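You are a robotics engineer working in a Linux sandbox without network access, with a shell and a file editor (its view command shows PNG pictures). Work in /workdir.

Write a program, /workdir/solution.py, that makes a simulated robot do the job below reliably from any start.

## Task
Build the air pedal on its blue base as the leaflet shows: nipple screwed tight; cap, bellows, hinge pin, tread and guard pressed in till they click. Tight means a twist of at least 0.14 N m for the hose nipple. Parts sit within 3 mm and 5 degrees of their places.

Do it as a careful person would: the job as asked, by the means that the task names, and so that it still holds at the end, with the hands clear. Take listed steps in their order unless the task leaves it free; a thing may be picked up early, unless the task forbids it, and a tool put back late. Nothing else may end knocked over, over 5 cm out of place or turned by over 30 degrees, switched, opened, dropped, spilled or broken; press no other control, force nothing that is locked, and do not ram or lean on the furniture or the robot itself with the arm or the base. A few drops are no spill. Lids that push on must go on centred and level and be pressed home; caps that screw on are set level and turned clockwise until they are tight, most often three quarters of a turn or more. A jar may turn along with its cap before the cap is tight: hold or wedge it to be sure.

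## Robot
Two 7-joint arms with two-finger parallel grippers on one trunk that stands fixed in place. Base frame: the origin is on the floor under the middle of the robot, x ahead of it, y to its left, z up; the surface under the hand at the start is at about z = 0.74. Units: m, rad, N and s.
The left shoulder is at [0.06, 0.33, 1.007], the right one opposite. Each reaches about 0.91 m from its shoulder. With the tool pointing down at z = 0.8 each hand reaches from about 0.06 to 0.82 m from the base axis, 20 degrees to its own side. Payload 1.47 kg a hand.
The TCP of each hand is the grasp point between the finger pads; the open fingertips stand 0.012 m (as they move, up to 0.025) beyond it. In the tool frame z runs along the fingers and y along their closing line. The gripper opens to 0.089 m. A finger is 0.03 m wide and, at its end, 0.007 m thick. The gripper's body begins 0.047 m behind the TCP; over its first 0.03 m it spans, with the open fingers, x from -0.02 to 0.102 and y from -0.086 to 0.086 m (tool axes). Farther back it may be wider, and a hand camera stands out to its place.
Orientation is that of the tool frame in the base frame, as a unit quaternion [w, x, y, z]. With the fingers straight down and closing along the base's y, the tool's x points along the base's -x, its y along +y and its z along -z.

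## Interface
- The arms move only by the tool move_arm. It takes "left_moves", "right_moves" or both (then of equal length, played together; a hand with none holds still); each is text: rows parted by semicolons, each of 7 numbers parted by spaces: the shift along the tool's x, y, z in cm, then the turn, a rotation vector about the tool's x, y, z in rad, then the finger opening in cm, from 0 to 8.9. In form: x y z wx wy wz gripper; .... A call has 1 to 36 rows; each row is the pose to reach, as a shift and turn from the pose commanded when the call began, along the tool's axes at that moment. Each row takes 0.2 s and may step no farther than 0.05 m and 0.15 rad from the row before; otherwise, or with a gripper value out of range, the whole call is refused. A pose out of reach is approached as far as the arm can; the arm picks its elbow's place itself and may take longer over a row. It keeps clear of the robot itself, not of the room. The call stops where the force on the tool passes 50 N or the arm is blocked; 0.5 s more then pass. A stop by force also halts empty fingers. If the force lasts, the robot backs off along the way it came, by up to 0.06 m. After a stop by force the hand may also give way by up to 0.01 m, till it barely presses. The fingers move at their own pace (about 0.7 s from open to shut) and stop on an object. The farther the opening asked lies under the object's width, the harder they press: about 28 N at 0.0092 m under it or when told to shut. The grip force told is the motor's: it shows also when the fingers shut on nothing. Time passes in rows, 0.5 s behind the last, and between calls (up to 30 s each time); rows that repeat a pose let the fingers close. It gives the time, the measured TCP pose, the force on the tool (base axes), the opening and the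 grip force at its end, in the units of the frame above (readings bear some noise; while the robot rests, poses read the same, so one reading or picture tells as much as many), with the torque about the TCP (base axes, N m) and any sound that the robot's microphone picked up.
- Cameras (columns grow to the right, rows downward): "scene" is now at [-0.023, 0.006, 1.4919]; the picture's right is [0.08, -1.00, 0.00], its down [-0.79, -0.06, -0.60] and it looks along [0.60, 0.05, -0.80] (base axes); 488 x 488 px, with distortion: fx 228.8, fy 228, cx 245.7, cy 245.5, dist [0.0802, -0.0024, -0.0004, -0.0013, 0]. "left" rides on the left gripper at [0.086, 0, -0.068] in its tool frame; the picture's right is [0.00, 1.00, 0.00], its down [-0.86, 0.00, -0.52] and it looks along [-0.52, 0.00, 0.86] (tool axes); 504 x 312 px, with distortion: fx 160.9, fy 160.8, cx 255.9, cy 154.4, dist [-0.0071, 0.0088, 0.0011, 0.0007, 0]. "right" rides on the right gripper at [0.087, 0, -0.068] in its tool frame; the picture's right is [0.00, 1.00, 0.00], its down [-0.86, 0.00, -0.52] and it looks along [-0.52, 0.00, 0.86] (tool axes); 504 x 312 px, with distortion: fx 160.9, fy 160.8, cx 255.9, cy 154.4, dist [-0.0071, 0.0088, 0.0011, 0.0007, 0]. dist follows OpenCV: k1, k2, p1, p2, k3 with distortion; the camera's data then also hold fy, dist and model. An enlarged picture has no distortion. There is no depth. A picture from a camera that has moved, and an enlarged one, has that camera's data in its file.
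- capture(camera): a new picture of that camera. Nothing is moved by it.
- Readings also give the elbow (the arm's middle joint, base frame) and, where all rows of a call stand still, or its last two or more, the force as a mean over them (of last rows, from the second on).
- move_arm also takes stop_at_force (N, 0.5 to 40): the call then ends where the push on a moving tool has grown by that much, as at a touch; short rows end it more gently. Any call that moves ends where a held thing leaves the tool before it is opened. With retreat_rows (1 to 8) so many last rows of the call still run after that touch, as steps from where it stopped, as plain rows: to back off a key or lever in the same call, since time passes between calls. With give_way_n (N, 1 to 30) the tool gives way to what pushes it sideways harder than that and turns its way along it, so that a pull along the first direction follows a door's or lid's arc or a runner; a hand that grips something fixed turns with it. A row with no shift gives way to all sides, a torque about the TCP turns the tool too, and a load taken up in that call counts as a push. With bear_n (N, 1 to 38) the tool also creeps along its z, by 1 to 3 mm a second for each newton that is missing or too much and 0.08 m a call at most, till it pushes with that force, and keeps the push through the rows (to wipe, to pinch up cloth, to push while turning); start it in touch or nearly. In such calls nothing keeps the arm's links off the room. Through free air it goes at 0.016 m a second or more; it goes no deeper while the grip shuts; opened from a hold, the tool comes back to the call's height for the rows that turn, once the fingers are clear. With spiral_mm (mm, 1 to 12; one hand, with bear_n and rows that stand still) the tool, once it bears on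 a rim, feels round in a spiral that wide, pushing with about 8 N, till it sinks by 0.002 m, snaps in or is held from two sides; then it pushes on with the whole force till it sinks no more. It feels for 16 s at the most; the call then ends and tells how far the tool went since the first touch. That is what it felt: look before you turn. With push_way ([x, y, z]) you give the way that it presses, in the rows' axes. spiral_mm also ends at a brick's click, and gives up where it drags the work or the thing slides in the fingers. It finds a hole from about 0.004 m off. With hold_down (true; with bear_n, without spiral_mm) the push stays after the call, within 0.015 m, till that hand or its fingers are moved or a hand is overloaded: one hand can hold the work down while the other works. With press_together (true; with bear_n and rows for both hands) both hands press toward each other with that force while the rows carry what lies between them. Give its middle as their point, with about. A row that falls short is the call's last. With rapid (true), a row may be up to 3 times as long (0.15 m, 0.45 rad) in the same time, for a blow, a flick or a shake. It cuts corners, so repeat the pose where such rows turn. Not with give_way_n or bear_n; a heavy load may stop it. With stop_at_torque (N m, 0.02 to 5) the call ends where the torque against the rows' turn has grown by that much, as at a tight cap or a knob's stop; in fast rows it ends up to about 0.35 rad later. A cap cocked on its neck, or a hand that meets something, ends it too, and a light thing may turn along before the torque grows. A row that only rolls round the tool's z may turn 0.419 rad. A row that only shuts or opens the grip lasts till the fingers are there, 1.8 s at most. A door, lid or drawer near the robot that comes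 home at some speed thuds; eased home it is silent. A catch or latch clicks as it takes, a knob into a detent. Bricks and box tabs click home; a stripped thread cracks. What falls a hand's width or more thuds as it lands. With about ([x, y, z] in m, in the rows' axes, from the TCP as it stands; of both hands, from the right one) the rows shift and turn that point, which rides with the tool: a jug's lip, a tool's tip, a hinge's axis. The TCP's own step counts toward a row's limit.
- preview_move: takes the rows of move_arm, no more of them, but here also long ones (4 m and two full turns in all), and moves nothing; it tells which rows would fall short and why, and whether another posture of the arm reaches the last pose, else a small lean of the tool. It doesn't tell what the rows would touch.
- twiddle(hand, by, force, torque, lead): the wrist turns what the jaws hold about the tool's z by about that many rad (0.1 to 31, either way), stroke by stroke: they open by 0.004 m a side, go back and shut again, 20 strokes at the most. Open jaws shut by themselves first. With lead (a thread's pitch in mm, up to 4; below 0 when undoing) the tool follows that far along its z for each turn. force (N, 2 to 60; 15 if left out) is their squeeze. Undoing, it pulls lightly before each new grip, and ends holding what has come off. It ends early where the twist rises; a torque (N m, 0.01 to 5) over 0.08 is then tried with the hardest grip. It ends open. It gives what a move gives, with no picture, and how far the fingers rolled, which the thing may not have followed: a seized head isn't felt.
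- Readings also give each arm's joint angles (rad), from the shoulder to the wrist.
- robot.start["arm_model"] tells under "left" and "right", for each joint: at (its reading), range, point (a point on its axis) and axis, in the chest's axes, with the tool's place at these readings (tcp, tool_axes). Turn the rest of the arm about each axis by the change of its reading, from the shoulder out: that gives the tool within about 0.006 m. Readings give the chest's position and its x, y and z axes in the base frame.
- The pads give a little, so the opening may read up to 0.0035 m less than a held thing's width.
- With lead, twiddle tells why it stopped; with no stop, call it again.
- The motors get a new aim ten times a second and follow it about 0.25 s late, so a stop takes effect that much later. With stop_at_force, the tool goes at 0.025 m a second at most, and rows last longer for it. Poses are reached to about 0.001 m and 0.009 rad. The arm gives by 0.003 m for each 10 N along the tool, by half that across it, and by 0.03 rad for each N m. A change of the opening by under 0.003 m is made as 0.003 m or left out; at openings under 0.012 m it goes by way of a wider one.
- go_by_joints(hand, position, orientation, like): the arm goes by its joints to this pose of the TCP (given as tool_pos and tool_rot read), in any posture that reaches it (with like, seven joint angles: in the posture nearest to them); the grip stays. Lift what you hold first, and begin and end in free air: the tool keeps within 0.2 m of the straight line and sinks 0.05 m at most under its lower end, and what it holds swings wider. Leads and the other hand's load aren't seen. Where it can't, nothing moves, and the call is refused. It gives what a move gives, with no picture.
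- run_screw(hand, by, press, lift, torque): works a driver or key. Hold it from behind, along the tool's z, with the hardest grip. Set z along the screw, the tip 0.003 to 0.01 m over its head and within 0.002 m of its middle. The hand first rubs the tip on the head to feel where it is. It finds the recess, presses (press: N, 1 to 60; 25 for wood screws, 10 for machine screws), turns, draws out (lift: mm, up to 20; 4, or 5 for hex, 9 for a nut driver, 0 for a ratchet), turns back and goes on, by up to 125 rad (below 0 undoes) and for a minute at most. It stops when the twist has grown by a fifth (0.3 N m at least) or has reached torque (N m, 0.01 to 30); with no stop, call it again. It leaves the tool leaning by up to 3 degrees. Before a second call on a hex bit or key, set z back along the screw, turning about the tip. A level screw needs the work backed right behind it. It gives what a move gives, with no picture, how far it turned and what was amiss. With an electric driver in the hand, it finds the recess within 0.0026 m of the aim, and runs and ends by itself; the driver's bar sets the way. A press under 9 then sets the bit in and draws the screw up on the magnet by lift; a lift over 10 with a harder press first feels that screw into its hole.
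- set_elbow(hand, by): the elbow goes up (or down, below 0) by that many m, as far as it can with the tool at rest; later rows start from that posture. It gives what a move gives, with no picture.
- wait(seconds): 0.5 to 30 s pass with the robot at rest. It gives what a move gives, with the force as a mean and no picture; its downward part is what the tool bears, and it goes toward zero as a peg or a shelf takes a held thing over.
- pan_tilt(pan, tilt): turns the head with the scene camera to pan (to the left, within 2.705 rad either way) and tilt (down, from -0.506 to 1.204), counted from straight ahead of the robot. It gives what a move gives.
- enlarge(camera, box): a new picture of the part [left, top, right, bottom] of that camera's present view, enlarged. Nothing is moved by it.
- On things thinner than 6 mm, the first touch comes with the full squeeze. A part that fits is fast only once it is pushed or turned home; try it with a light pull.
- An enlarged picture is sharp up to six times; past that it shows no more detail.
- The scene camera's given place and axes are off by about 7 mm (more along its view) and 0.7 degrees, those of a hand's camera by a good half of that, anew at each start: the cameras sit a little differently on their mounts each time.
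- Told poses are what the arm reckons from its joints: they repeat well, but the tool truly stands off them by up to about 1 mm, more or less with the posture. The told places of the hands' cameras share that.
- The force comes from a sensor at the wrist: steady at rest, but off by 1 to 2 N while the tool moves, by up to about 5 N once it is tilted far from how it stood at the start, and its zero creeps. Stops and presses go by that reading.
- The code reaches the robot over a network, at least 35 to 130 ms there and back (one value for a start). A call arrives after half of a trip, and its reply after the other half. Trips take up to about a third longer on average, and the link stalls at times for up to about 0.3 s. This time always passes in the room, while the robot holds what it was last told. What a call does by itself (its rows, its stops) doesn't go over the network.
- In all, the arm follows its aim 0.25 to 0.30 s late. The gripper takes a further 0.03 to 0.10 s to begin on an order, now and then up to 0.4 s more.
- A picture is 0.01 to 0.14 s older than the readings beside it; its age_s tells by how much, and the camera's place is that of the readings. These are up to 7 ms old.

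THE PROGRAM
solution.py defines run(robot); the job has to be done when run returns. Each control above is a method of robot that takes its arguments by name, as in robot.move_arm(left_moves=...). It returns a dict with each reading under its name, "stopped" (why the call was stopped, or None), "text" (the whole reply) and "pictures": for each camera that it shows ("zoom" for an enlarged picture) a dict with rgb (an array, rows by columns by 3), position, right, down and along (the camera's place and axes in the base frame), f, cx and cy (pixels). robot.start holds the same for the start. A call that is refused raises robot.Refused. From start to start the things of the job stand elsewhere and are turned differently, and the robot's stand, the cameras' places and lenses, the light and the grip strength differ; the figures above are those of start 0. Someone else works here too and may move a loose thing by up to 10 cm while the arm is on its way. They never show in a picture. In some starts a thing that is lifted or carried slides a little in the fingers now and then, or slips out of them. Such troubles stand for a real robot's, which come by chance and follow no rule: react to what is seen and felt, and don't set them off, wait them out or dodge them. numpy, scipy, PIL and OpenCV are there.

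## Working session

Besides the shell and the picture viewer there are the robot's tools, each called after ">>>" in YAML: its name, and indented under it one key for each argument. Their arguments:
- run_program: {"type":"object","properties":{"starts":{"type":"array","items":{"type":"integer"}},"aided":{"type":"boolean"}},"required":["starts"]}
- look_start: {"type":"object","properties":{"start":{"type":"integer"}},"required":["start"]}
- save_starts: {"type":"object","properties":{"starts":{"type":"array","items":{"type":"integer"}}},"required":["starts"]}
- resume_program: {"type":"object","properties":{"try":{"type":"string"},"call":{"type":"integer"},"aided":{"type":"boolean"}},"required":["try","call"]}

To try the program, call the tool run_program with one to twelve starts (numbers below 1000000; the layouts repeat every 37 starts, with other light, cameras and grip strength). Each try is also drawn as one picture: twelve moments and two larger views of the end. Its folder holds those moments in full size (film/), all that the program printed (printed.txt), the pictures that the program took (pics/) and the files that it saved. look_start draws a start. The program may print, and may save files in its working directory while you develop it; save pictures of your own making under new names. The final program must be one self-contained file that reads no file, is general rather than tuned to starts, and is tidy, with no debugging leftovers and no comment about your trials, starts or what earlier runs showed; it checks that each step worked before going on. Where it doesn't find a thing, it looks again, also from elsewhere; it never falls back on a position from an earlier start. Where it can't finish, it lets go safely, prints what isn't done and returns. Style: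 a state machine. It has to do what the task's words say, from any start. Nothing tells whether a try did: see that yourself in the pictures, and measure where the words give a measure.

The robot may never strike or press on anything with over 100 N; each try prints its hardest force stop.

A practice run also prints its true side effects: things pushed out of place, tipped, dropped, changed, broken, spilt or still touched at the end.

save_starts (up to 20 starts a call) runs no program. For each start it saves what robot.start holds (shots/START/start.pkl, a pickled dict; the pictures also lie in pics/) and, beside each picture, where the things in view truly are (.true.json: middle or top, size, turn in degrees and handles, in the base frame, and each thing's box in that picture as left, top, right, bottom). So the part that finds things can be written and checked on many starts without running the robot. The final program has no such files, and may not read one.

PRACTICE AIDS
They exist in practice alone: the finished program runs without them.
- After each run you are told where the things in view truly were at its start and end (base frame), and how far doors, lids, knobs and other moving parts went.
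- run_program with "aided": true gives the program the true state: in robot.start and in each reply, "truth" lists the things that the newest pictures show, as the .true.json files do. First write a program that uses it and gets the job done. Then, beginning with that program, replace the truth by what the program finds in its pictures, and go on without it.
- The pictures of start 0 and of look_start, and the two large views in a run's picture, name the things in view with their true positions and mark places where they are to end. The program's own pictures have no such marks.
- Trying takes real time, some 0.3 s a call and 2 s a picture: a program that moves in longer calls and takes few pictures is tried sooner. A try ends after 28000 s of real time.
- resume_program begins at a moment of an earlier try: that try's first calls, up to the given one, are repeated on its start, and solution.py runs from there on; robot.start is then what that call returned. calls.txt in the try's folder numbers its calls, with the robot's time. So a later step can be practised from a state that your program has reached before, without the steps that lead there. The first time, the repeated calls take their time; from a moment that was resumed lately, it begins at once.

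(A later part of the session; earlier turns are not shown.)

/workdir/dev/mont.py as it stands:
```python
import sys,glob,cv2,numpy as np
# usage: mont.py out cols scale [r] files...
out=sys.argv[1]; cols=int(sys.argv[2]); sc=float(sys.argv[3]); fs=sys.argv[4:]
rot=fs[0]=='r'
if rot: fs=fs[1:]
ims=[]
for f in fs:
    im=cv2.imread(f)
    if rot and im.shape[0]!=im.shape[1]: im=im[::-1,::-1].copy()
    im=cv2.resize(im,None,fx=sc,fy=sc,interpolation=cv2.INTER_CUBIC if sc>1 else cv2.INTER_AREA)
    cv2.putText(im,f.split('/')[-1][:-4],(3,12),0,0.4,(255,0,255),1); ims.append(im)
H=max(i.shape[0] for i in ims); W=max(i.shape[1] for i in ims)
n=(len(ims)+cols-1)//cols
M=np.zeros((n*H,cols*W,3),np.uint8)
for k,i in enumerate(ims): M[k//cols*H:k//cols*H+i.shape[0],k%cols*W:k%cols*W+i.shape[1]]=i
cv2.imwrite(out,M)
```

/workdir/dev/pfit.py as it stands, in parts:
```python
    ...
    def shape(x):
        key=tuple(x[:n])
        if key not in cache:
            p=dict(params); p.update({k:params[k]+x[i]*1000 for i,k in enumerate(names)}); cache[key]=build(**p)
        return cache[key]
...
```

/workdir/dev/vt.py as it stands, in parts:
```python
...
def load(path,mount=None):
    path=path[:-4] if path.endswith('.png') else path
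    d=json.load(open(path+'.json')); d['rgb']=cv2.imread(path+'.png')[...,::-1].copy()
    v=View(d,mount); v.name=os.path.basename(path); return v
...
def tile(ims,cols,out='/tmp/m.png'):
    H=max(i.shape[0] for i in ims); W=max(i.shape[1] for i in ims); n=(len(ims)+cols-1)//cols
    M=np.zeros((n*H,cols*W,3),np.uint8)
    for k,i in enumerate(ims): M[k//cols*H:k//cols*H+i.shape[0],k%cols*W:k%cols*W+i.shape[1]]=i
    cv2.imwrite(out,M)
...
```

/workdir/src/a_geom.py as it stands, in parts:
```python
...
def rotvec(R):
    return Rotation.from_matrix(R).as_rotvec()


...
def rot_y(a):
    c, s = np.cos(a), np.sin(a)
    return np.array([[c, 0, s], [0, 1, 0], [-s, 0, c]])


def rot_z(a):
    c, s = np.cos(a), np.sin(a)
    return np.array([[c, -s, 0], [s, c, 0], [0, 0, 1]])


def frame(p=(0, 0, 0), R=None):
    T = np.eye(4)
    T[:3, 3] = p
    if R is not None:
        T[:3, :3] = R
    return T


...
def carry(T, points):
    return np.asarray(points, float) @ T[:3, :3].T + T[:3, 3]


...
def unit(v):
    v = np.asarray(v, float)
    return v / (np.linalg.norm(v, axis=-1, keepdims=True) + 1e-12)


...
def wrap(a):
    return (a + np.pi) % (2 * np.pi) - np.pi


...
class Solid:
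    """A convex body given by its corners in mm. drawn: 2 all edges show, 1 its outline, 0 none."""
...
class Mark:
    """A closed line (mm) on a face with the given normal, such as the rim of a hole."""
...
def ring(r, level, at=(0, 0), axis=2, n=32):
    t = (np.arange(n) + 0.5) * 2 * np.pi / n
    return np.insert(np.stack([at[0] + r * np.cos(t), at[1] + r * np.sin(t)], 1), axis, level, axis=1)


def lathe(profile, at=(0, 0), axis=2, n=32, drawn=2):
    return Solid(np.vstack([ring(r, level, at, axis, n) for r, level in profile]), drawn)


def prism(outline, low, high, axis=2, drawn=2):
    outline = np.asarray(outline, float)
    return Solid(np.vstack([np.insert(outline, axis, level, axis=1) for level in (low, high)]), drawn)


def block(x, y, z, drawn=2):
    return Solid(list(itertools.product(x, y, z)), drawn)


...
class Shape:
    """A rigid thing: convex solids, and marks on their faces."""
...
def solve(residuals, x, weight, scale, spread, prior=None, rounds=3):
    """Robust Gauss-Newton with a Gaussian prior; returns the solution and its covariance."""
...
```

>>> run_program:
  starts: [0,1,2,3,4,5]

```text
start 0: the program ran to its end; ended at 32 s after 12 calls; force stops 0; side effects: none; picture: runs/010_start0/film.png
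truly, at the start (base frame, m): return spring middle [0.729, 0.003, 0.755], turned -79.0 degrees; return spring middle [0.673, -0.165, 0.755], turned -70.0 degrees; pedal treadle middle [0.663, 0.154, 0.753], turned 91.0 degrees; hose nipple middle [0.471, -0.1, 0.752], turned -156.0 degrees; dust cap middle [0.429, -0.05, 0.747], turned -69.0 degrees; air bellows middle [0.416, 0.058, 0.755], turned -24.0 degrees; hinge pin middle [0.51, -0.241, 0.757], turned -40.0 degrees; ribbed tread middle [0.389, 0.177, 0.746], turned 147.0 degrees; toe guard middle [0.661, 0.289, 0.765], turned -36.0 degrees; tread rest middle [0.54, 0.235, 0.748], turned -90.0 degrees; pedal base middle [0.594, 0.0, 0.763], turned -90.0 degrees; pedal parts board middle [0.54, -0.23, 0.75], turned -51.0 degrees; shaft cap middle [0.532, 0.464, 0.756], turned -90.0 degrees
truly, at the end (base frame, m): return spring middle [0.729, 0.003, 0.755], turned -79.0 degrees; return spring middle [0.673, -0.165, 0.755], turned -70.0 degrees; pedal treadle middle [0.663, 0.154, 0.753], turned 91.0 degrees; hose nipple middle [0.471, -0.1, 0.752], turned -156.0 degrees; dust cap middle [0.429, -0.05, 0.747], turned -69.0 degrees; air bellows middle [0.416, 0.058, 0.755], turned -24.0 degrees; hinge pin middle [0.51, -0.241, 0.757], turned -40.0 degrees; ribbed tread middle [0.389, 0.177, 0.746], turned 147.0 degrees; toe guard middle [0.661, 0.289, 0.765], turned -36.0 degrees; tread rest middle [0.54, 0.235, 0.748], turned -90.0 degrees; pedal base middle [0.594, 0.0, 0.763], turned -90.0 degrees; pedal parts board middle [0.54, -0.23, 0.75], turned -51.0 degrees; shaft cap middle [0.532, 0.464, 0.756], turned -90.0 degrees
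start 1798164280.9169605
moves 28.66491961479187 31.2
pics 3.949690818786621
pics 3.1199722290039062
end 1798164316.6517148

start 1: the program ran to its end; ended at 33 s after 12 calls; force stops 0; side effects: none; picture: runs/010_start1/film.png
truly, at the start (base frame, m): return spring middle [0.543, -0.085, 0.748], turned -112.0 degrees; return spring middle [0.753, 0.052, 0.755], turned -57.0 degrees; pedal treadle middle [0.69, 0.241, 0.753], turned 165.0 degrees; hose nipple middle [0.472, -0.138, 0.752], turned 104.0 degrees; dust cap middle [0.662, -0.303, 0.747], turned -131.0 degrees; air bellows middle [0.431, -0.031, 0.755], turned 11.0 degrees; hinge pin middle [0.586, -0.12, 0.757], turned -98.0 degrees; ribbed tread middle [0.526, 0.307, 0.752], turned -19.0 degrees; toe guard middle [0.71, 0.373, 0.765], turned -175.0 degrees; tread rest middle [0.49, 0.25, 0.748], turned -96.0 degrees; pedal parts board middle [0.609, -0.142, 0.75], turned -113.0 degrees; pedal base middle [0.594, 0.05, 0.763], turned -90.0 degrees; shaft cap middle [0.532, 0.514, 0.756], turned -90.0 degrees; belt pulley middle [0.403, 0.555, 0.749], turned -90.0 degrees; motor armature middle [0.66, 0.53, 0.854], turned -90.0 degrees
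truly, at the end (base frame, m): return spring middle [0.543, -0.085, 0.748], turned -112.0 degrees; return spring middle [0.753, 0.052, 0.755], turned -57.0 degrees; pedal treadle middle [0.69, 0.241, 0.753], turned 165.0 degrees; hose nipple middle [0.472, -0.138, 0.752], turned 104.0 degrees; dust cap middle [0.662, -0.303, 0.747], turned -131.0 degrees; air bellows middle [0.431, -0.031, 0.755], turned 11.0 degrees; hinge pin middle [0.586, -0.12, 0.757], turned -98.0 degrees; ribbed tread middle [0.526, 0.307, 0.752], turned -19.0 degrees; toe guard middle [0.71, 0.373, 0.765], turned -175.0 degrees; tread rest middle [0.49, 0.25, 0.748], turned -96.0 degrees; pedal parts board middle [0.609, -0.142, 0.75], turned -113.0 degrees; pedal base middle [0.594, 0.05, 0.763], turned -90.0 degrees; shaft cap middle [0.532, 0.514, 0.756], turned -90.0 degrees; belt pulley middle [0.403, 0.555, 0.749], turned -90.0 degrees; motor armature middle [0.66, 0.53, 0.854], turned -90.0 degrees
start 1798164280.444339
moves 29.64442205429077 31.4
pics 4.355790615081787
pics 3.0309362411499023
end 1798164317.475639

start 2: the program ran to its end; ended at 32 s after 12 calls; force stops 0; side effects: none; picture: runs/010_start2/film.png
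truly, at the start (base frame, m): return spring middle [0.54, -0.325, 0.755], turned -31.0 degrees; return spring middle [0.567, -0.153, 0.755], turned 53.0 degrees; pedal treadle middle [0.718, 0.07, 0.753], turned -93.0 degrees; hose nipple middle [0.642, -0.25, 0.752], turned -172.0 degrees; dust cap middle [0.672, -0.387, 0.747], turned 13.0 degrees; air bellows middle [0.524, 0.0, 0.755], turned 77.0 degrees; hinge pin middle [0.735, -0.201, 0.757], turned -73.0 degrees; ribbed tread middle [0.493, 0.144, 0.753], turned 71.0 degrees; toe guard middle [0.84, 0.204, 0.765], turned 44.0 degrees; tread rest middle [0.565, 0.136, 0.748], turned -78.0 degrees; pedal base middle [0.694, -0.05, 0.763], turned -90.0 degrees
truly, at the end (base frame, m): return spring middle [0.54, -0.325, 0.755], turned -31.0 degrees; return spring middle [0.567, -0.153, 0.755], turned 53.0 degrees; pedal treadle middle [0.718, 0.07, 0.753], turned -93.0 degrees; hose nipple middle [0.642, -0.25, 0.752], turned -172.0 degrees; dust cap middle [0.672, -0.387, 0.747], turned 13.0 degrees; air bellows middle [0.524, 0.0, 0.755], turned 77.0 degrees; hinge pin middle [0.735, -0.201, 0.757], turned -73.0 degrees; ribbed tread middle [0.493, 0.144, 0.753], turned 71.0 degrees; toe guard middle [0.84, 0.204, 0.765], turned 44.0 degrees; tread rest middle [0.565, 0.136, 0.748], turned -78.0 degrees; pedal base middle [0.694, -0.05, 0.763], turned -90.0 degrees
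start 1798164306.1642838
moves 24.87370252609253 31.1
pics 3.384394645690918
pics 2.021050214767456
end 1798164336.4435883

start 3: the program ran to its end; ended at 32 s after 12 calls; force stops 0; side effects: none; picture: runs/010_start3/film.png
truly, at the start (base frame, m): return spring middle [0.537, -0.259, 0.755], turned -122.0 degrees; return spring middle [0.575, -0.147, 0.755], turned 3.0 degrees; pedal treadle middle [0.726, 0.262, 0.753], turned -48.0 degrees; hose nipple middle [0.788, -0.101, 0.752], turned -88.0 degrees; dust cap middle [0.463, -0.07, 0.747], turned 89.0 degrees; air bellows middle [0.58, -0.009, 0.755], turned 5.0 degrees; hinge pin middle [0.651, -0.126, 0.757], turned -71.0 degrees; ribbed tread middle [0.602, 0.231, 0.746], turned 166.0 degrees; toe guard middle [0.769, 0.434, 0.765], turned 101.0 degrees; tread rest middle [0.59, 0.335, 0.748], turned -90.0 degrees; motor armature middle [0.71, 0.58, 0.854], turned -90.0 degrees; shaft cap middle [0.582, 0.564, 0.756], turned -90.0 degrees; pedal base middle [0.644, 0.1, 0.763], turned -90.0 degrees; pedal parts board middle [0.683, -0.132, 0.75], turned -82.0 degrees; shaft collar middle [0.582, 0.618, 0.756], turned -90.0 degrees; belt pulley middle [0.453, 0.605, 0.749], turned -90.0 degrees
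truly, at the end (base frame, m): return spring middle [0.537, -0.259, 0.755], turned -122.0 degrees; return spring middle [0.575, -0.147, 0.755], turned 3.0 degrees; pedal treadle middle [0.726, 0.262, 0.753], turned -48.0 degrees; hose nipple middle [0.788, -0.101, 0.752], turned -88.0 degrees; dust cap middle [0.463, -0.07, 0.747], turned 89.0 degrees; air bellows middle [0.58, -0.009, 0.755], turned 5.0 degrees; hinge pin middle [0.651, -0.126, 0.757], turned -71.0 degrees; ribbed tread middle [0.602, 0.231, 0.746], turned 166.0 degrees; toe guard middle [0.769, 0.434, 0.765], turned 101.0 degrees; tread rest middle [0.59, 0.335, 0.748], turned -90.0 degrees; motor armature middle [0.71, 0.58, 0.854], turned -90.0 degrees; shaft cap middle [0.582, 0.564, 0.756], turned -90.0 degrees; pedal base middle [0.644, 0.1, 0.763], turned -90.0 degrees; pedal parts board middle [0.683, -0.132, 0.75], turned -82.0 degrees; shaft collar middle [0.582, 0.618, 0.756], turned -90.0 degrees; belt pulley middle [0.453, 0.605, 0.749], turned -90.0 degrees
start 1798164276.7595172
moves 31.470093488693237 31.2
pics 4.0236310958862305
pics 2.791912794113159
end 1798164315.0453064

start 4: the program ran to its end; ended at 33 s after 12 calls; force stops 0; side effects: none; picture: runs/010_start4/film.png
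truly, at the start (base frame, m): return spring middle [0.704, -0.473, 0.755], turned 172.0 degrees; return spring middle [0.772, -0.149, 0.755], turned -138.0 degrees; pedal treadle middle [0.643, 0.036, 0.753], turned -78.0 degrees; hose nipple middle [0.651, -0.421, 0.752], turned -97.0 degrees; dust cap middle [0.631, -0.224, 0.747], turned -126.0 degrees; air bellows middle [0.52, -0.281, 0.755], turned -72.0 degrees; hinge pin middle [0.69, -0.279, 0.757], turned -78.0 degrees; ribbed tread middle [0.5, 0.186, 0.753], turned 27.0 degrees; toe guard middle [0.75, 0.158, 0.765], turned -165.0 degrees; tread rest middle [0.507, 0.138, 0.748], turned -101.0 degrees; pedal parts board middle [0.721, -0.29, 0.75], turned -88.0 degrees; green motor wire middle [0.626, -0.609, 0.748]; black motor wire middle [0.648, -0.625, 0.75]; pedal base middle [0.644, -0.1, 0.763], turned -90.0 degrees; green spade terminal middle [0.559, -0.686, 0.743], turned -180.0 degrees; white motor wire middle [0.669, -0.641, 0.753]
truly, at the end (base frame, m): return spring middle [0.704, -0.473, 0.755], turned 172.0 degrees; return spring middle [0.772, -0.149, 0.755], turned -138.0 degrees; pedal treadle middle [0.643, 0.036, 0.753], turned -78.0 degrees; hose nipple middle [0.651, -0.421, 0.752], turned -97.0 degrees; dust cap middle [0.631, -0.224, 0.747], turned -126.0 degrees; air bellows middle [0.52, -0.281, 0.755], turned -72.0 degrees; hinge pin middle [0.69, -0.279, 0.757], turned -78.0 degrees; ribbed tread middle [0.5, 0.186, 0.753], turned 27.0 degrees; toe guard middle [0.75, 0.158, 0.765], turned -165.0 degrees; tread rest middle [0.507, 0.138, 0.748], turned -101.0 degrees; pedal parts board middle [0.721, -0.29, 0.75], turned -88.0 degrees; green motor wire middle [0.626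, -0.609, 0.748]; black motor wire middle [0.648, -0.625, 0.75]; pedal base middle [0.644, -0.1, 0.763], turned -90.0 degrees; green spade terminal middle [0.559, -0.686, 0.743], turned -180.0 degrees; white motor wire middle [0.669, -0.641, 0.753]
start 1798164302.5585697
moves 26.293704748153687 31.5
pics 3.7839181423187256
pics 2.381965398788452
end 1798164335.0183043

start 5: the program ran to its end; ended at 32 s after 12 calls; force stops 0; side effects: none; picture: runs/010_start5/film.png
truly, at the start (base frame, m): return spring middle [0.53, -0.162, 0.755], turned -134.0 degrees; return spring middle [0.741, -0.068, 0.755], turned 122.0 degrees; pedal treadle middle [0.609, 0.095, 0.753], turned -83.0 degrees; hose nipple middle [0.632, -0.413, 0.752], turned -144.0 degrees; dust cap middle [0.443, -0.182, 0.747], turned -74.0 degrees; air bellows middle [0.437, -0.094, 0.755], turned 148.0 degrees; hinge pin middle [0.594, -0.287, 0.757], turned -69.0 degrees; ribbed tread middle [0.422, 0.119, 0.746], turned -176.0 degrees; toe guard middle [0.689, 0.242, 0.765], turned -151.0 degrees; pedal parts board middle [0.626, -0.292, 0.75], turned -80.0 degrees; tread rest middle [0.54, 0.185, 0.748], turned -90.0 degrees; bench motor cord middle [0.751, -0.459, 0.753]; pedal base middle [0.594, -0.05, 0.763], turned -90.0 degrees; green motor wire middle [0.576, -0.559, 0.748]; black motor wire middle [0.598, -0.575, 0.75]; white motor wire middle [0.619, -0.59, 0.753]
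truly, at the end (base frame, m): return spring middle [0.53, -0.162, 0.755], turned -134.0 degrees; return spring middle [0.741, -0.068, 0.755], turned 122.0 degrees; pedal treadle middle [0.609, 0.095, 0.753], turned -83.0 degrees; hose nipple middle [0.632, -0.413, 0.752], turned -144.0 degrees; dust cap middle [0.443, -0.182, 0.747], turned -74.0 degrees; air bellows middle [0.437, -0.094, 0.755], turned 148.0 degrees; hinge pin middle [0.594, -0.287, 0.757], turned -69.0 degrees; ribbed tread middle [0.422, 0.119, 0.746], turned -176.0 degrees; toe guard middle [0.689, 0.242, 0.765], turned -151.0 degrees; pedal parts board middle [0.626, -0.292, 0.75], turned -80.0 degrees; tread rest middle [0.54, 0.185, 0.748], turned -90.0 degrees; bench motor cord middle [0.751, -0.459, 0.753]; pedal base middle [0.594, -0.05, 0.763], turned -90.0 degrees; green motor wire middle [0.576, -0.559, 0.748]; black motor wire middle [0.598, -0.575, 0.75]; white motor wire middle [0.619, -0.59, 0.753]
start 1798164280.5717218
moves 28.94300866127014 31.2
pics 4.997142553329468
pics 2.932948112487793
end 1798164317.4450057
```

```bash
cd /workdir; for r in runs/01*; do echo $r; cat $r/printed.txt; done
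```

```text
runs/010_start0
start 1798164280.9169605
moves 28.66491961479187 31.2
pics 3.949690818786621
pics 3.1199722290039062
end 1798164316.6517148
runs/010_start1
start 1798164280.444339
moves 29.64442205429077 31.4
pics 4.355790615081787
pics 3.0309362411499023
end 1798164317.475639
runs/010_start2
start 1798164306.1642838
moves 24.87370252609253 31.1
pics 3.384394645690918
pics 2.021050214767456
end 1798164336.4435883
runs/010_start3
start 1798164276.7595172
moves 31.470093488693237 31.2
pics 4.0236310958862305
pics 2.791912794113159
end 1798164315.0453064
runs/010_start4
start 1798164302.5585697
moves 26.293704748153687 31.5
pics 3.7839181423187256
pics 2.381965398788452
end 1798164335.0183043
runs/010_start5
start 1798164280.5717218
moves 28.94300866127014 31.2
pics 4.997142553329468
pics 2.932948112487793
end 1798164317.4450057
```

```bash
cd /workdir; python3 dev/mont.py /tmp/m.png 3 1 r $(ls runs/009_start0/pics/*_zoom.png | tail -20 | sed -n '4,8p;10,20p' | head -15)
```

```text
(no output)
```

View /tmp/m.png

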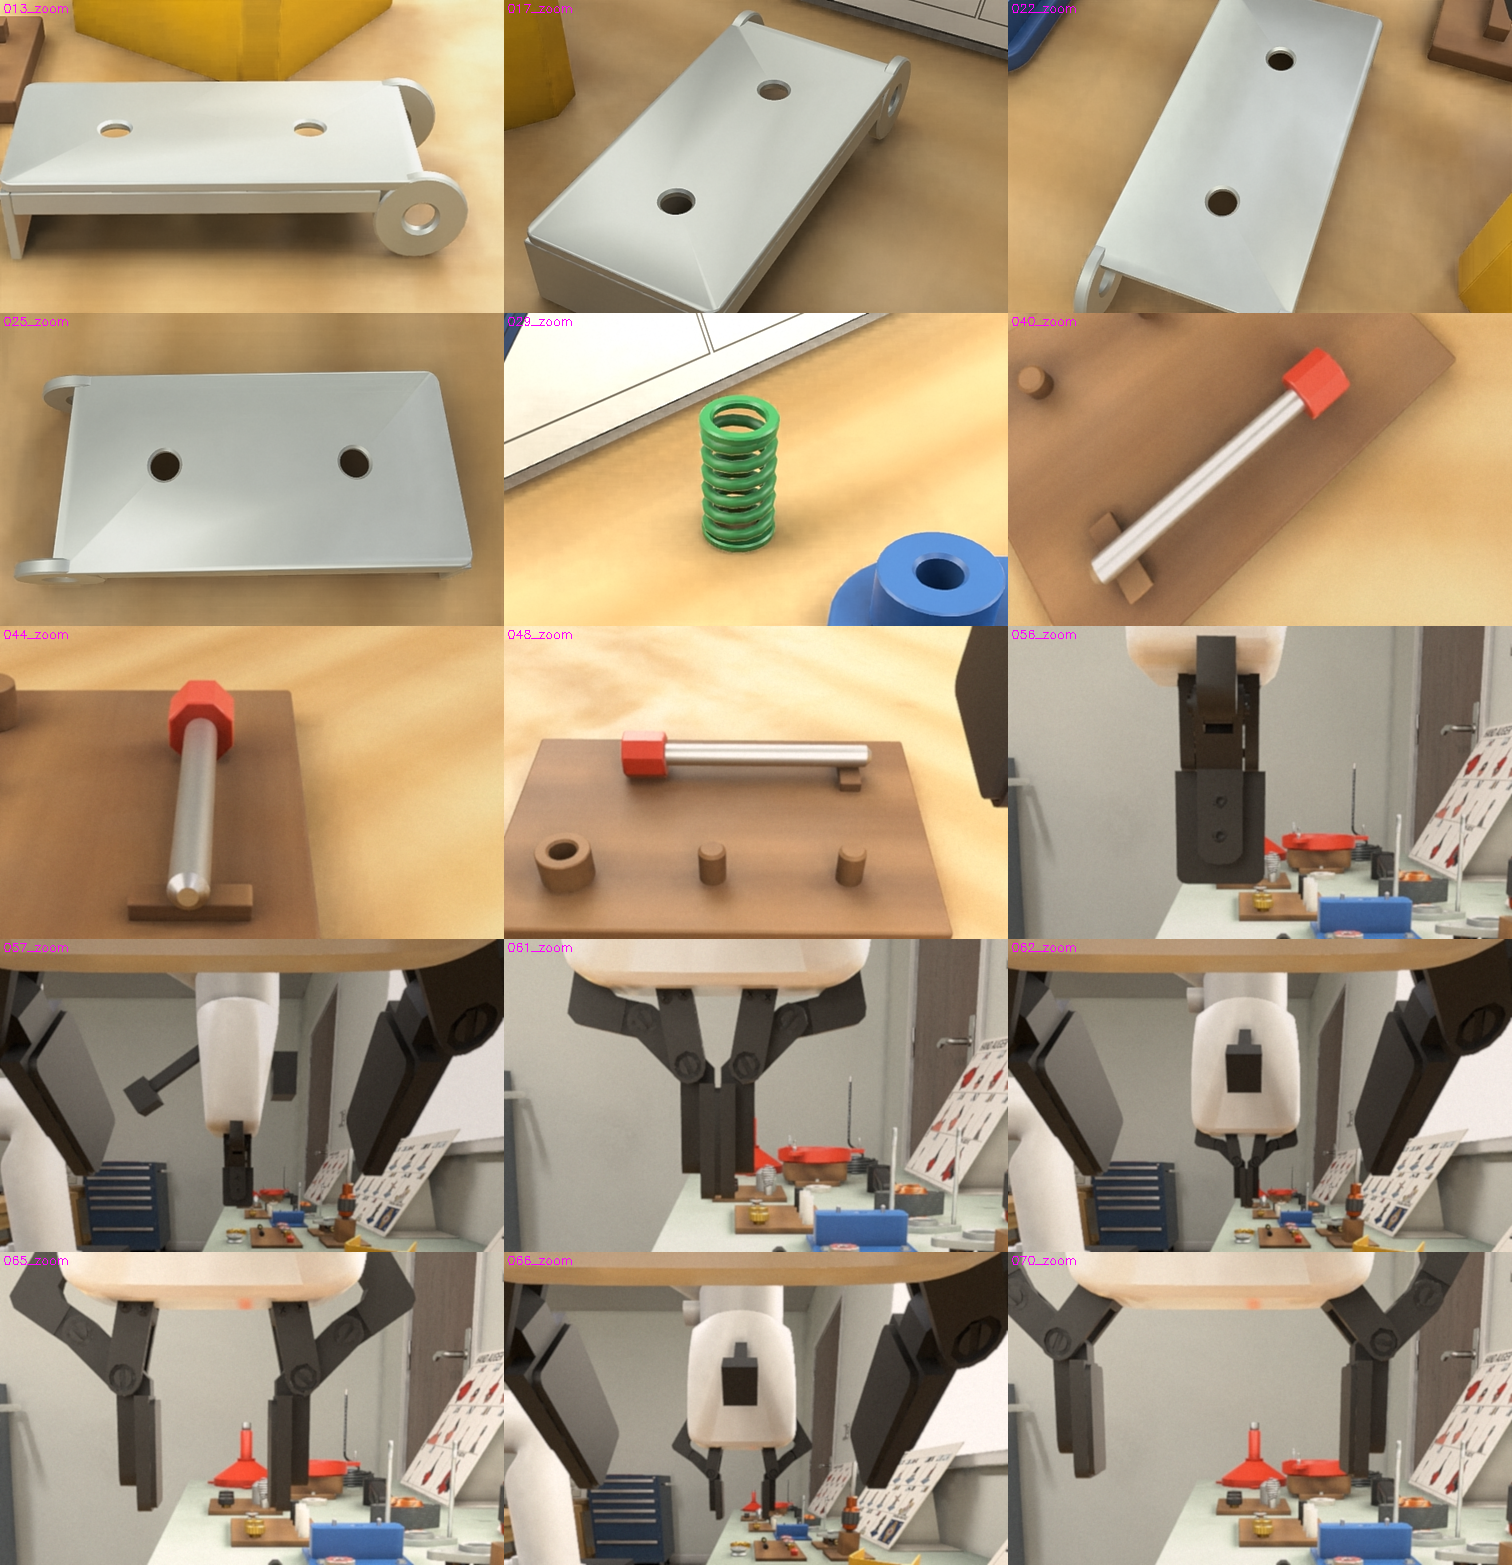

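```bash
cd /workdir; cat > src/b_shapes.py <<'E'


# ----------------------------------------------------------------------------
# What the things look like (mm, each in its own frame)
# ----------------------------------------------------------------------------

SIDES = (1, -1)
BOSS, STUD, POST, SLOT, HINGE = (79, 0), (-29, 0), (14, 13), (26, 48), (-74, 30)
PEG_HOLES = (29, 85)


def mirrored(half):
    return np.vstack([half, np.asarray(half) * [1, -1]])


def oblong(x, y, z):
    return [(x[0], y[0], z), (x[1], y[0], z), (x[1], y[1], z), (x[0], y[1], z)]


def base_shape():
    """Origin under the middle of the plate, x toward the boss."""
    def plate(inset, z):
        half = np.vstack([arc((-87, 48), 12 - inset, 90, 180), arc((49, 48), 12 - inset, 50, 90, 4),
                          arc((79.5, 0), 19.5 - inset, 4, 48)])
        return np.insert(mirrored(half), 2, z, axis=1)

    solids = [Solid(np.vstack([plate(0, 0.5), plate(0, 8), plate(1, 9)]), 1),
              lathe([(6, 9), (6, 16.5), (4.5, 18)], STUD, drawn=1), lathe([(11.9, 9), (11.9, 21)], BOSS),
              lathe([(8, -38), (8, -36)], HINGE, axis=1)]
    marks = [Mark(ring(4.55, 21, BOSS), UP), Mark(ring(5.3, -38, HINGE, axis=1), (0, -1, 0))]
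    for s in SIDES:
        solids += [lathe([(5, 9), (5, 23), (3, 25)], (POST[0], s * POST[1]), drawn=1),
                   block((-4, 56), (s * 41.5, s * 54.5), (9, 23)),
                   prism([(-87, 9), (-61, 9), (-63, 36), (-69, 40), (-79, 40), (-85, 36)], s * 30, s * 36, axis=1),
                   prism([(s * 30, 40), (s * 36, 40), (s * 36, 45)], -79, -69, axis=0)]
        solids += [prism([(-74, 9), (-74, 11.5), (x, 25.3), (x, 9)], s * 21, s * 29.8, axis=1) for x in (-88, -60)]
        marks.append(Mark(oblong((-1.5, 53.5), (s * 44, s * 52), 23), UP))
    return Shape(solids, marks)


def treadle_shape():
    """Origin in the middle of the hinge axis, x toward the toe."""
    solids = [block((0.8, 114), (-28.4, 28.4), (8, 11.7)), block((112, 114.5), (-28, 28), (-13, 8))]
    marks = [Mark(ring(4.8, 11.7, (x, 0)), UP) for x in PEG_HOLES]
    for s in SIDES:
        solids += [lathe([(12.8, s * 25.5), (12.8, s * 28.7)], axis=1),
                   block((12, 112), (s * 25.5, s * 28.4), (1, 8), drawn=1)]
        marks.append(Mark(ring(5, s * 28.7, axis=1), (0, s, 0)))
    return Shape(solids, marks)


def guard_shape():
    """Origin between the feet, z toward the roof, y from leg to leg."""
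    solids = [block((-25, 25), (-40, 40), (92, 95))]
    for s in SIDES:
        solids += [block((-25, 25), (s * 46.5, s * 49.5), (0, 85.5)),
                   prism([(s * 49.5, 85.5), (s * 40, 95), (s * 38.7, 92), (s * 46.5, 84.2)], -25, 25, axis=0)]
    return Shape(solids)


# The round parts have z along their axis, and up once they are fitted.
SHAPES = {
    'base': base_shape(),
    'nipple': Shape([lathe([(3, -9), (4, -8), (4, 0)], drawn=1),
                     lathe([(11, 0), (12.2, 1.3), (12.2, 10.7), (11, 12)], drawn=1),
                     lathe([(3.8, 12), (3.8, 22.5), (2.7, 26)], drawn=1)]),
    'cap': Shape([lathe([(7.4, 0), (7.4, 17), (5.1, 19)], drawn=1)], [Mark(ring(5.2, 0), -UP)]),
    'bellows': Shape([lathe([(19, 0), (22, 4), (22, 22), (17, 29)], drawn=1)]),
    'spring': Shape([lathe([(8.3, 0), (8.3, 29.5)], drawn=1)]),
    'treadle': treadle_shape(),
    'pin': Shape([lathe([(8.66, 0), (8.66, 16)], n=8), lathe([(2, -78), (4, -75), (4, 0)], drawn=1)]),
    'tread': Shape([block((-44, 44), (-24, 24), (3, 12), drawn=1)]),
    'guard': guard_shape(),
    'board': Shape([block((-75, 75), (-55, 55), (0, 9)), lathe([(4, 9), (4, 21)], (-47, 32)),
                    lathe([(4, 9), (4, 21)], (-2, 32)), lathe([(9, 9), (9, 21)], (48, 30))]),
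    'rest': Shape([block((-50, 50), (-34, 34), (0, 8))]
                  + [block((-39, 39), (s * 9, s * 17), (8, 16)) for s in SIDES]),
}

WIDEST = 0.089


def tip_length(opening):
    """How far the fingertips stand beyond the TCP; they swing on links 55 mm long."""
    return np.sqrt(0.055 ** 2 - (opening / 2 - 0.009) ** 2) - 0.030


def hand_balls(opening):
    """Balls (x, y, z, radius, in the tool frame) that cover the hand."""
    half, tip = opening / 2 / MM, tip_length(opening) / MM
    share = opening / WIDEST
    knuckle, elbow = np.array([half + 10, tip - 45]), np.array([45 + 34 * share, -38 - 28 * share])
    finger = list(itertools.product((-14.5, -7, 0, 7, 14.5), (half + 1, half + 5),
                                    tip - np.array([1, 6, 12, 19, 26, 32, 38]), [1]))
    finger += itertools.product((-5, 5), [half + 9.5], tip - np.array([10, 18, 26, 34]), [3])
    finger += itertools.product((-9, 0, 9), [half + 10], tip - np.array([43, 50]), [7])
    finger += [(0, *(knuckle + t * (elbow - knuckle)), 11) for t in (0.33, 0.67, 1)]
    balls = finger + [(x, -y, z, r) for x, y, z, r in finger]
    for z in (-56, -70, -88, -110, -135):
        depth = np.interp(z, (-155, -47), (30, 13))
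        balls += itertools.product((-depth, depth), (-44, -29, -15, 0, 15, 29, 44), [z], [12])
    balls += itertools.product((83, 103), (-7, 7), (-70, -91), [12])
    balls += [(70, 0, -97, 13), (52, 0, -109, 13), (0, 0, -165, 48), (0, 0, -205, 50), (0, 0, -247, 55)]
    return np.array(balls, float) * MM
E
cat > src/c_arm.py <<'E'


# ----------------------------------------------------------------------------
# The arms
# ----------------------------------------------------------------------------

class Setback(Exception):
    """A step did not work; it may be tried again."""


class Chain:
    """The kinematics of one arm, for many postures at once."""

    EASY = np.array([0.0, 0.3, 0.0, 1.7, 0.0, 1.2, 0.0])

    def __init__(self, model, chest):
        self.rest = np.array(model['at'])
        self.low, self.high = np.array(model['range']).T
        self.points = carry(chest, model['point'])
        self.axes = unit(np.array(model['axis']) @ chest[:3, :3].T)
        u, _, vt = np.linalg.svd(np.array(model['tool_axes']).T)
        self.tool = chest @ frame(model['tcp'], u @ vt)

    def forward(self, q):
        """Tool poses, and a point on each joint's axis and that axis."""
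        T = np.tile(np.eye(4), (len(q), 1, 1))
        points, axes = [], []
        for point, axis, turn in zip(self.points, self.axes, (q - self.rest).T):
            points.append(T[:, :3, :3] @ point + T[:, :3, 3])
            axes.append(T[:, :3, :3] @ axis)
            step = np.tile(np.eye(4), (len(q), 1, 1))
            step[:, :3, :3] = rot(turn[:, None] * axis)
            step[:, :3, 3] = point - step[:, :3, :3] @ point
            T = T @ step
        return T @ self.tool, np.stack(points, 1), np.stack(axes, 1)

    def inverse(self, poses, seed=None):
        """Postures for the poses, and how strained each is (infinite where there is none)."""
        if seed is None:
            out = poses[:, :3, 3] - 0.2 * poses[:, :3, 2] - self.points[0]
            easy = np.tile(self.EASY, (len(poses), 1))
            easy[:, 0] = -np.arctan2(out[:, 1], out[:, 0])
            q = easy.copy()
            T = self.forward(q)[0]
            q[:, 6] = -rotvec(T[:, :3, :3].transpose(0, 2, 1) @ poses[:, :3, :3])[:, 2]
        else:
            easy = np.broadcast_to(seed, (len(poses), 7))
            q = easy.copy()
        for k in range(26):
            T, points, axes = self.forward(q)
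            miss = np.hstack([poses[:, :3, 3] - T[:, :3, 3],
                              0.3 * rotvec(poses[:, :3, :3] @ T[:, :3, :3].transpose(0, 2, 1))])
            J = np.concatenate([np.cross(axes, T[:, None, :3, 3] - points), 0.3 * axes], 2)
            pull = (easy - q) * [0.2, 0, 0.4, 0, 0.1, 0, 0] * (k < 16)
            want = miss - np.einsum('nji,nj->ni', J, pull)
            damping = (3e-3 if k < 8 else 1e-4) * np.eye(6)
            step = pull + (J @ np.linalg.solve(J.transpose(0, 2, 1) @ J + damping, want[..., None]))[..., 0]
            q += step / np.maximum(1, np.abs(step).max(1, keepdims=True) / 0.5)
        if seed is None:
            q = wrap(q)
        room = np.minimum(q - self.low, self.high - q).min(1)
        strain = (0.1 * np.sum((q[:, [2, 4]] / 1.5) ** 2, 1) + np.maximum(0, 0.6 - room)
                  + 2 * np.maximum(0, 1.0 - q[:, 3]) + np.maximum(0, q[:, 3] - 2.6))
        usable = (np.linalg.norm(miss, axis=1) < 3e-4) & (room > 0.1) & (q[:, 3] > 0.62)
        return q, np.where(usable, strain, np.inf)

    def link_balls(self, q):
        """Balls that cover the forearm."""
        points = self.forward(q)[1]
        share = np.linspace(0, 1, 5)[None, :, None]
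        centres = points[:, None, 5] * (1 - share) + points[:, None, 3] * share
        return np.concatenate([centres, np.full(centres.shape[:2] + (1,), 0.07)], 2)


def between(a, b, share):
    w = rotvec(a[:3, :3].T @ b[:3, :3])
    return frame(a[:3, 3] + share * (b[:3, 3] - a[:3, 3]), a[:3, :3] @ rot(share * w))


def apart(a, b):
    """The distance and the angle between two poses."""
    return np.linalg.norm(a[:3, 3] - b[:3, 3]), np.linalg.norm(rotvec(a[:3, :3].T @ b[:3, :3]))


class Arm:
    """One arm. aim is the pose that it was last told, pose the one that it reads."""

    def __init__(self, robot, side):
        self.robot, self.side = robot, side
        start = robot.start
        chest = frame(start['chest position'], np.array(start['chest axes']).T)
        self.chain = Chain(start['arm_model'][side], chest)
        self.note(start)
        self.aim, self.asked = self.pose, WIDEST
        self.load = None
        self.clicks = 0

    def note(self, reply):
        w, x, y, z = reply[self.side + '_tool_rot']
        self.pose = frame(reply[self.side + '_tool_pos'], Rotation.from_quat([x, y, z, w]).as_matrix())
        self.joints = np.array(reply[self.side + '_joint angles'])
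        self.opening = reply[self.side + '_opening']
        self.force = np.array(reply[self.side + '_contact_force'])
        self.torque = np.array(reply[self.side + '_ft_torque'])
        self.stopped, self.text = reply['stopped'], reply['text']

    def order(self, control, **arguments):
        try:
            self.note(control(**arguments))
        except self.robot.Refused as refusal:
            raise Setback('the %s arm refused: %s' % (self.side, refusal))
        self.clicks += 'click' in self.text

    def play(self, poses, openings=None, **options):
        """Plays the poses as rows. Returns False if it was stopped on the way."""
        openings = np.broadcast_to(self.asked if openings is None else openings, len(poses))
        for first in range(0, len(poses), 36):
            rows = []
            for pose, opening in zip(poses[first:first + 36], openings[first:]):
                step = inv(self.aim) @ pose
                rows.append(' '.join('%.4f' % v for v in (*step[:3, 3] * 100, *rotvec(step[:3, :3]), opening * 100)))
            self.order(self.robot.move_arm, **{self.side + '_moves': ';'.join(rows)}, **options)
            self.asked = opening
            distance, turn = apart(pose, self.pose)
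            adrift = 'bear_n' in options or distance > 0.012 or turn > 0.1
            self.aim = self.pose if self.stopped or adrift else pose
            if self.stopped:
                return False
        return True

    def rows_to(self, goal, pace=0.04, start=None):
        start = self.aim if start is None else start
        distance, turn = apart(start, goal)
        n = max(1, int(np.ceil(max(distance / pace, turn / 0.14))))
        return [between(start, goal, k / n) for k in range(1, n + 1)]

    def line(self, goal, opening=None, pace=0.04, dwell=0, **options):
        return self.play(self.rows_to(goal, pace) + [goal] * dwell, opening, **options)

    def grip(self, opening):
        self.play([self.aim], opening)

    def swing_to(self, goal, posture):
        x, y, z, w = Rotation.from_matrix(goal[:3, :3]).as_quat()
        self.order(self.robot.go_by_joints, hand=self.side, position=goal[:3, 3].tolist(),
                   orientation=[w, x, y, z], like=posture.tolist())
        self.aim = self.pose if self.stopped else goal
        return not self.stopped
E
cat > dev/ld.py <<'E'
import sys,json,glob,os,pickle,time
sys.path.insert(0,'/workdir')
for f in sorted(glob.glob('/workdir/src/[a-y]_*.py')): exec(compile(open(f).read(),f,'exec'))
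np.set_printoptions(precision=4,suppress=True,linewidth=170)
class Fake:
    class Refused(Exception): pass
    def __init__(s,n): s.start=pickle.load(open(f'/workdir/shots/{n}/start.pkl','rb'))
E
python3 - <<'E'
exec(open('/workdir/dev/ld.py').read())
r=Fake(0)
DOWN=np.diag([-1.,1,-1])
for side in('left','right'):
    a=Arm(r,side); c=a.chain
    print(c.forward(a.joints[None])[0][0][:3,3],a.pose[:3,3])
    P=[];L=[]
    for x in(0.4,0.6,0.7,0.77):
      for yaw in range(-180,180,45):
        for tilt in (-65,-25,0,25):
            P.append(frame((x,0,0.77),rot_z(rad(yaw))@rot_y(-rad(tilt))@DOWN)); L.append((x,yaw,tilt))
    P=np.array(P); t=time.time(); q,s=c.inverse(P); print(time.time()-t)
    if side=='right': print(s.reshape(4,8,4).transpose(0,2,1).round(2)); print(q.reshape(4,8,4,7)[1,:,0].round(2))
print(len(hand_balls(0.04)))
E
```

```text
[0.436  0.1565 1.0662] [0.4357 0.1561 1.0657]
0.04873991012573242
[ 0.362  -0.1487  1.0823] [ 0.3621 -0.1483  1.083 ]
0.046535491943359375
[[[0.21 0.42 0.56 0.12 0.13  inf  inf 0.53]
  [0.09 0.02 0.04 0.02 0.04  inf 0.54 0.19]
  [0.01 0.01 0.01 0.01 0.01 0.49 0.13 0.01]
  [0.01 0.01 0.56 0.19 0.09 0.14 0.04 0.02]]

 [[0.34 0.01 0.08  inf  inf  inf  inf  inf]
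  [0.04 0.01 0.01 0.01  inf  inf 0.05 0.03]
  [0.01 0.01 0.01 0.01 0.01  inf 0.01 0.01]
  [ inf  inf 0.04 0.03 0.04  inf 0.01 0.01]]

 [[0.06 0.02 0.06  inf  inf  inf  inf 0.28]
  [0.02 0.   0.01  inf  inf  inf  inf 0.07]
  [0.71 0.71 0.71 0.71 0.89 1.13 0.71 0.71]
  [ inf  inf  inf 0.07 0.02 0.38 0.01  inf]]

 [[0.08 0.05  inf  inf  inf  inf  inf  inf]
  [0.05 0.    inf  inf  inf  inf  inf  inf]
  [ inf  inf  inf  inf  inf  inf  inf  inf]
  [ inf  inf  inf  inf 0.05 0.26  inf  inf]]]
[[-1.37 -1.61  1.78  2.05 -0.67 -0.39  2.28]
 [ 0.15  0.97  0.27  2.09 -0.39 -0.95 -0.19]
 [ 0.02  0.86  0.31  1.72  1.34  0.9  -2.44]
 [ 0.08  1.5   0.52  0.53  0.42  1.75 -2.11]
 [ 0.32  1.62  0.33  0.17  0.12  2.35 -2.54]
 [ 0.64  1.54 -0.01  0.26 -0.17  2.41  2.96]
 [ 0.92  1.57 -0.46  0.34 -0.3   2.03  2.24]
 [-1.53 -2.26  1.14  1.39  1.28  1.37  1.24]]
257
```

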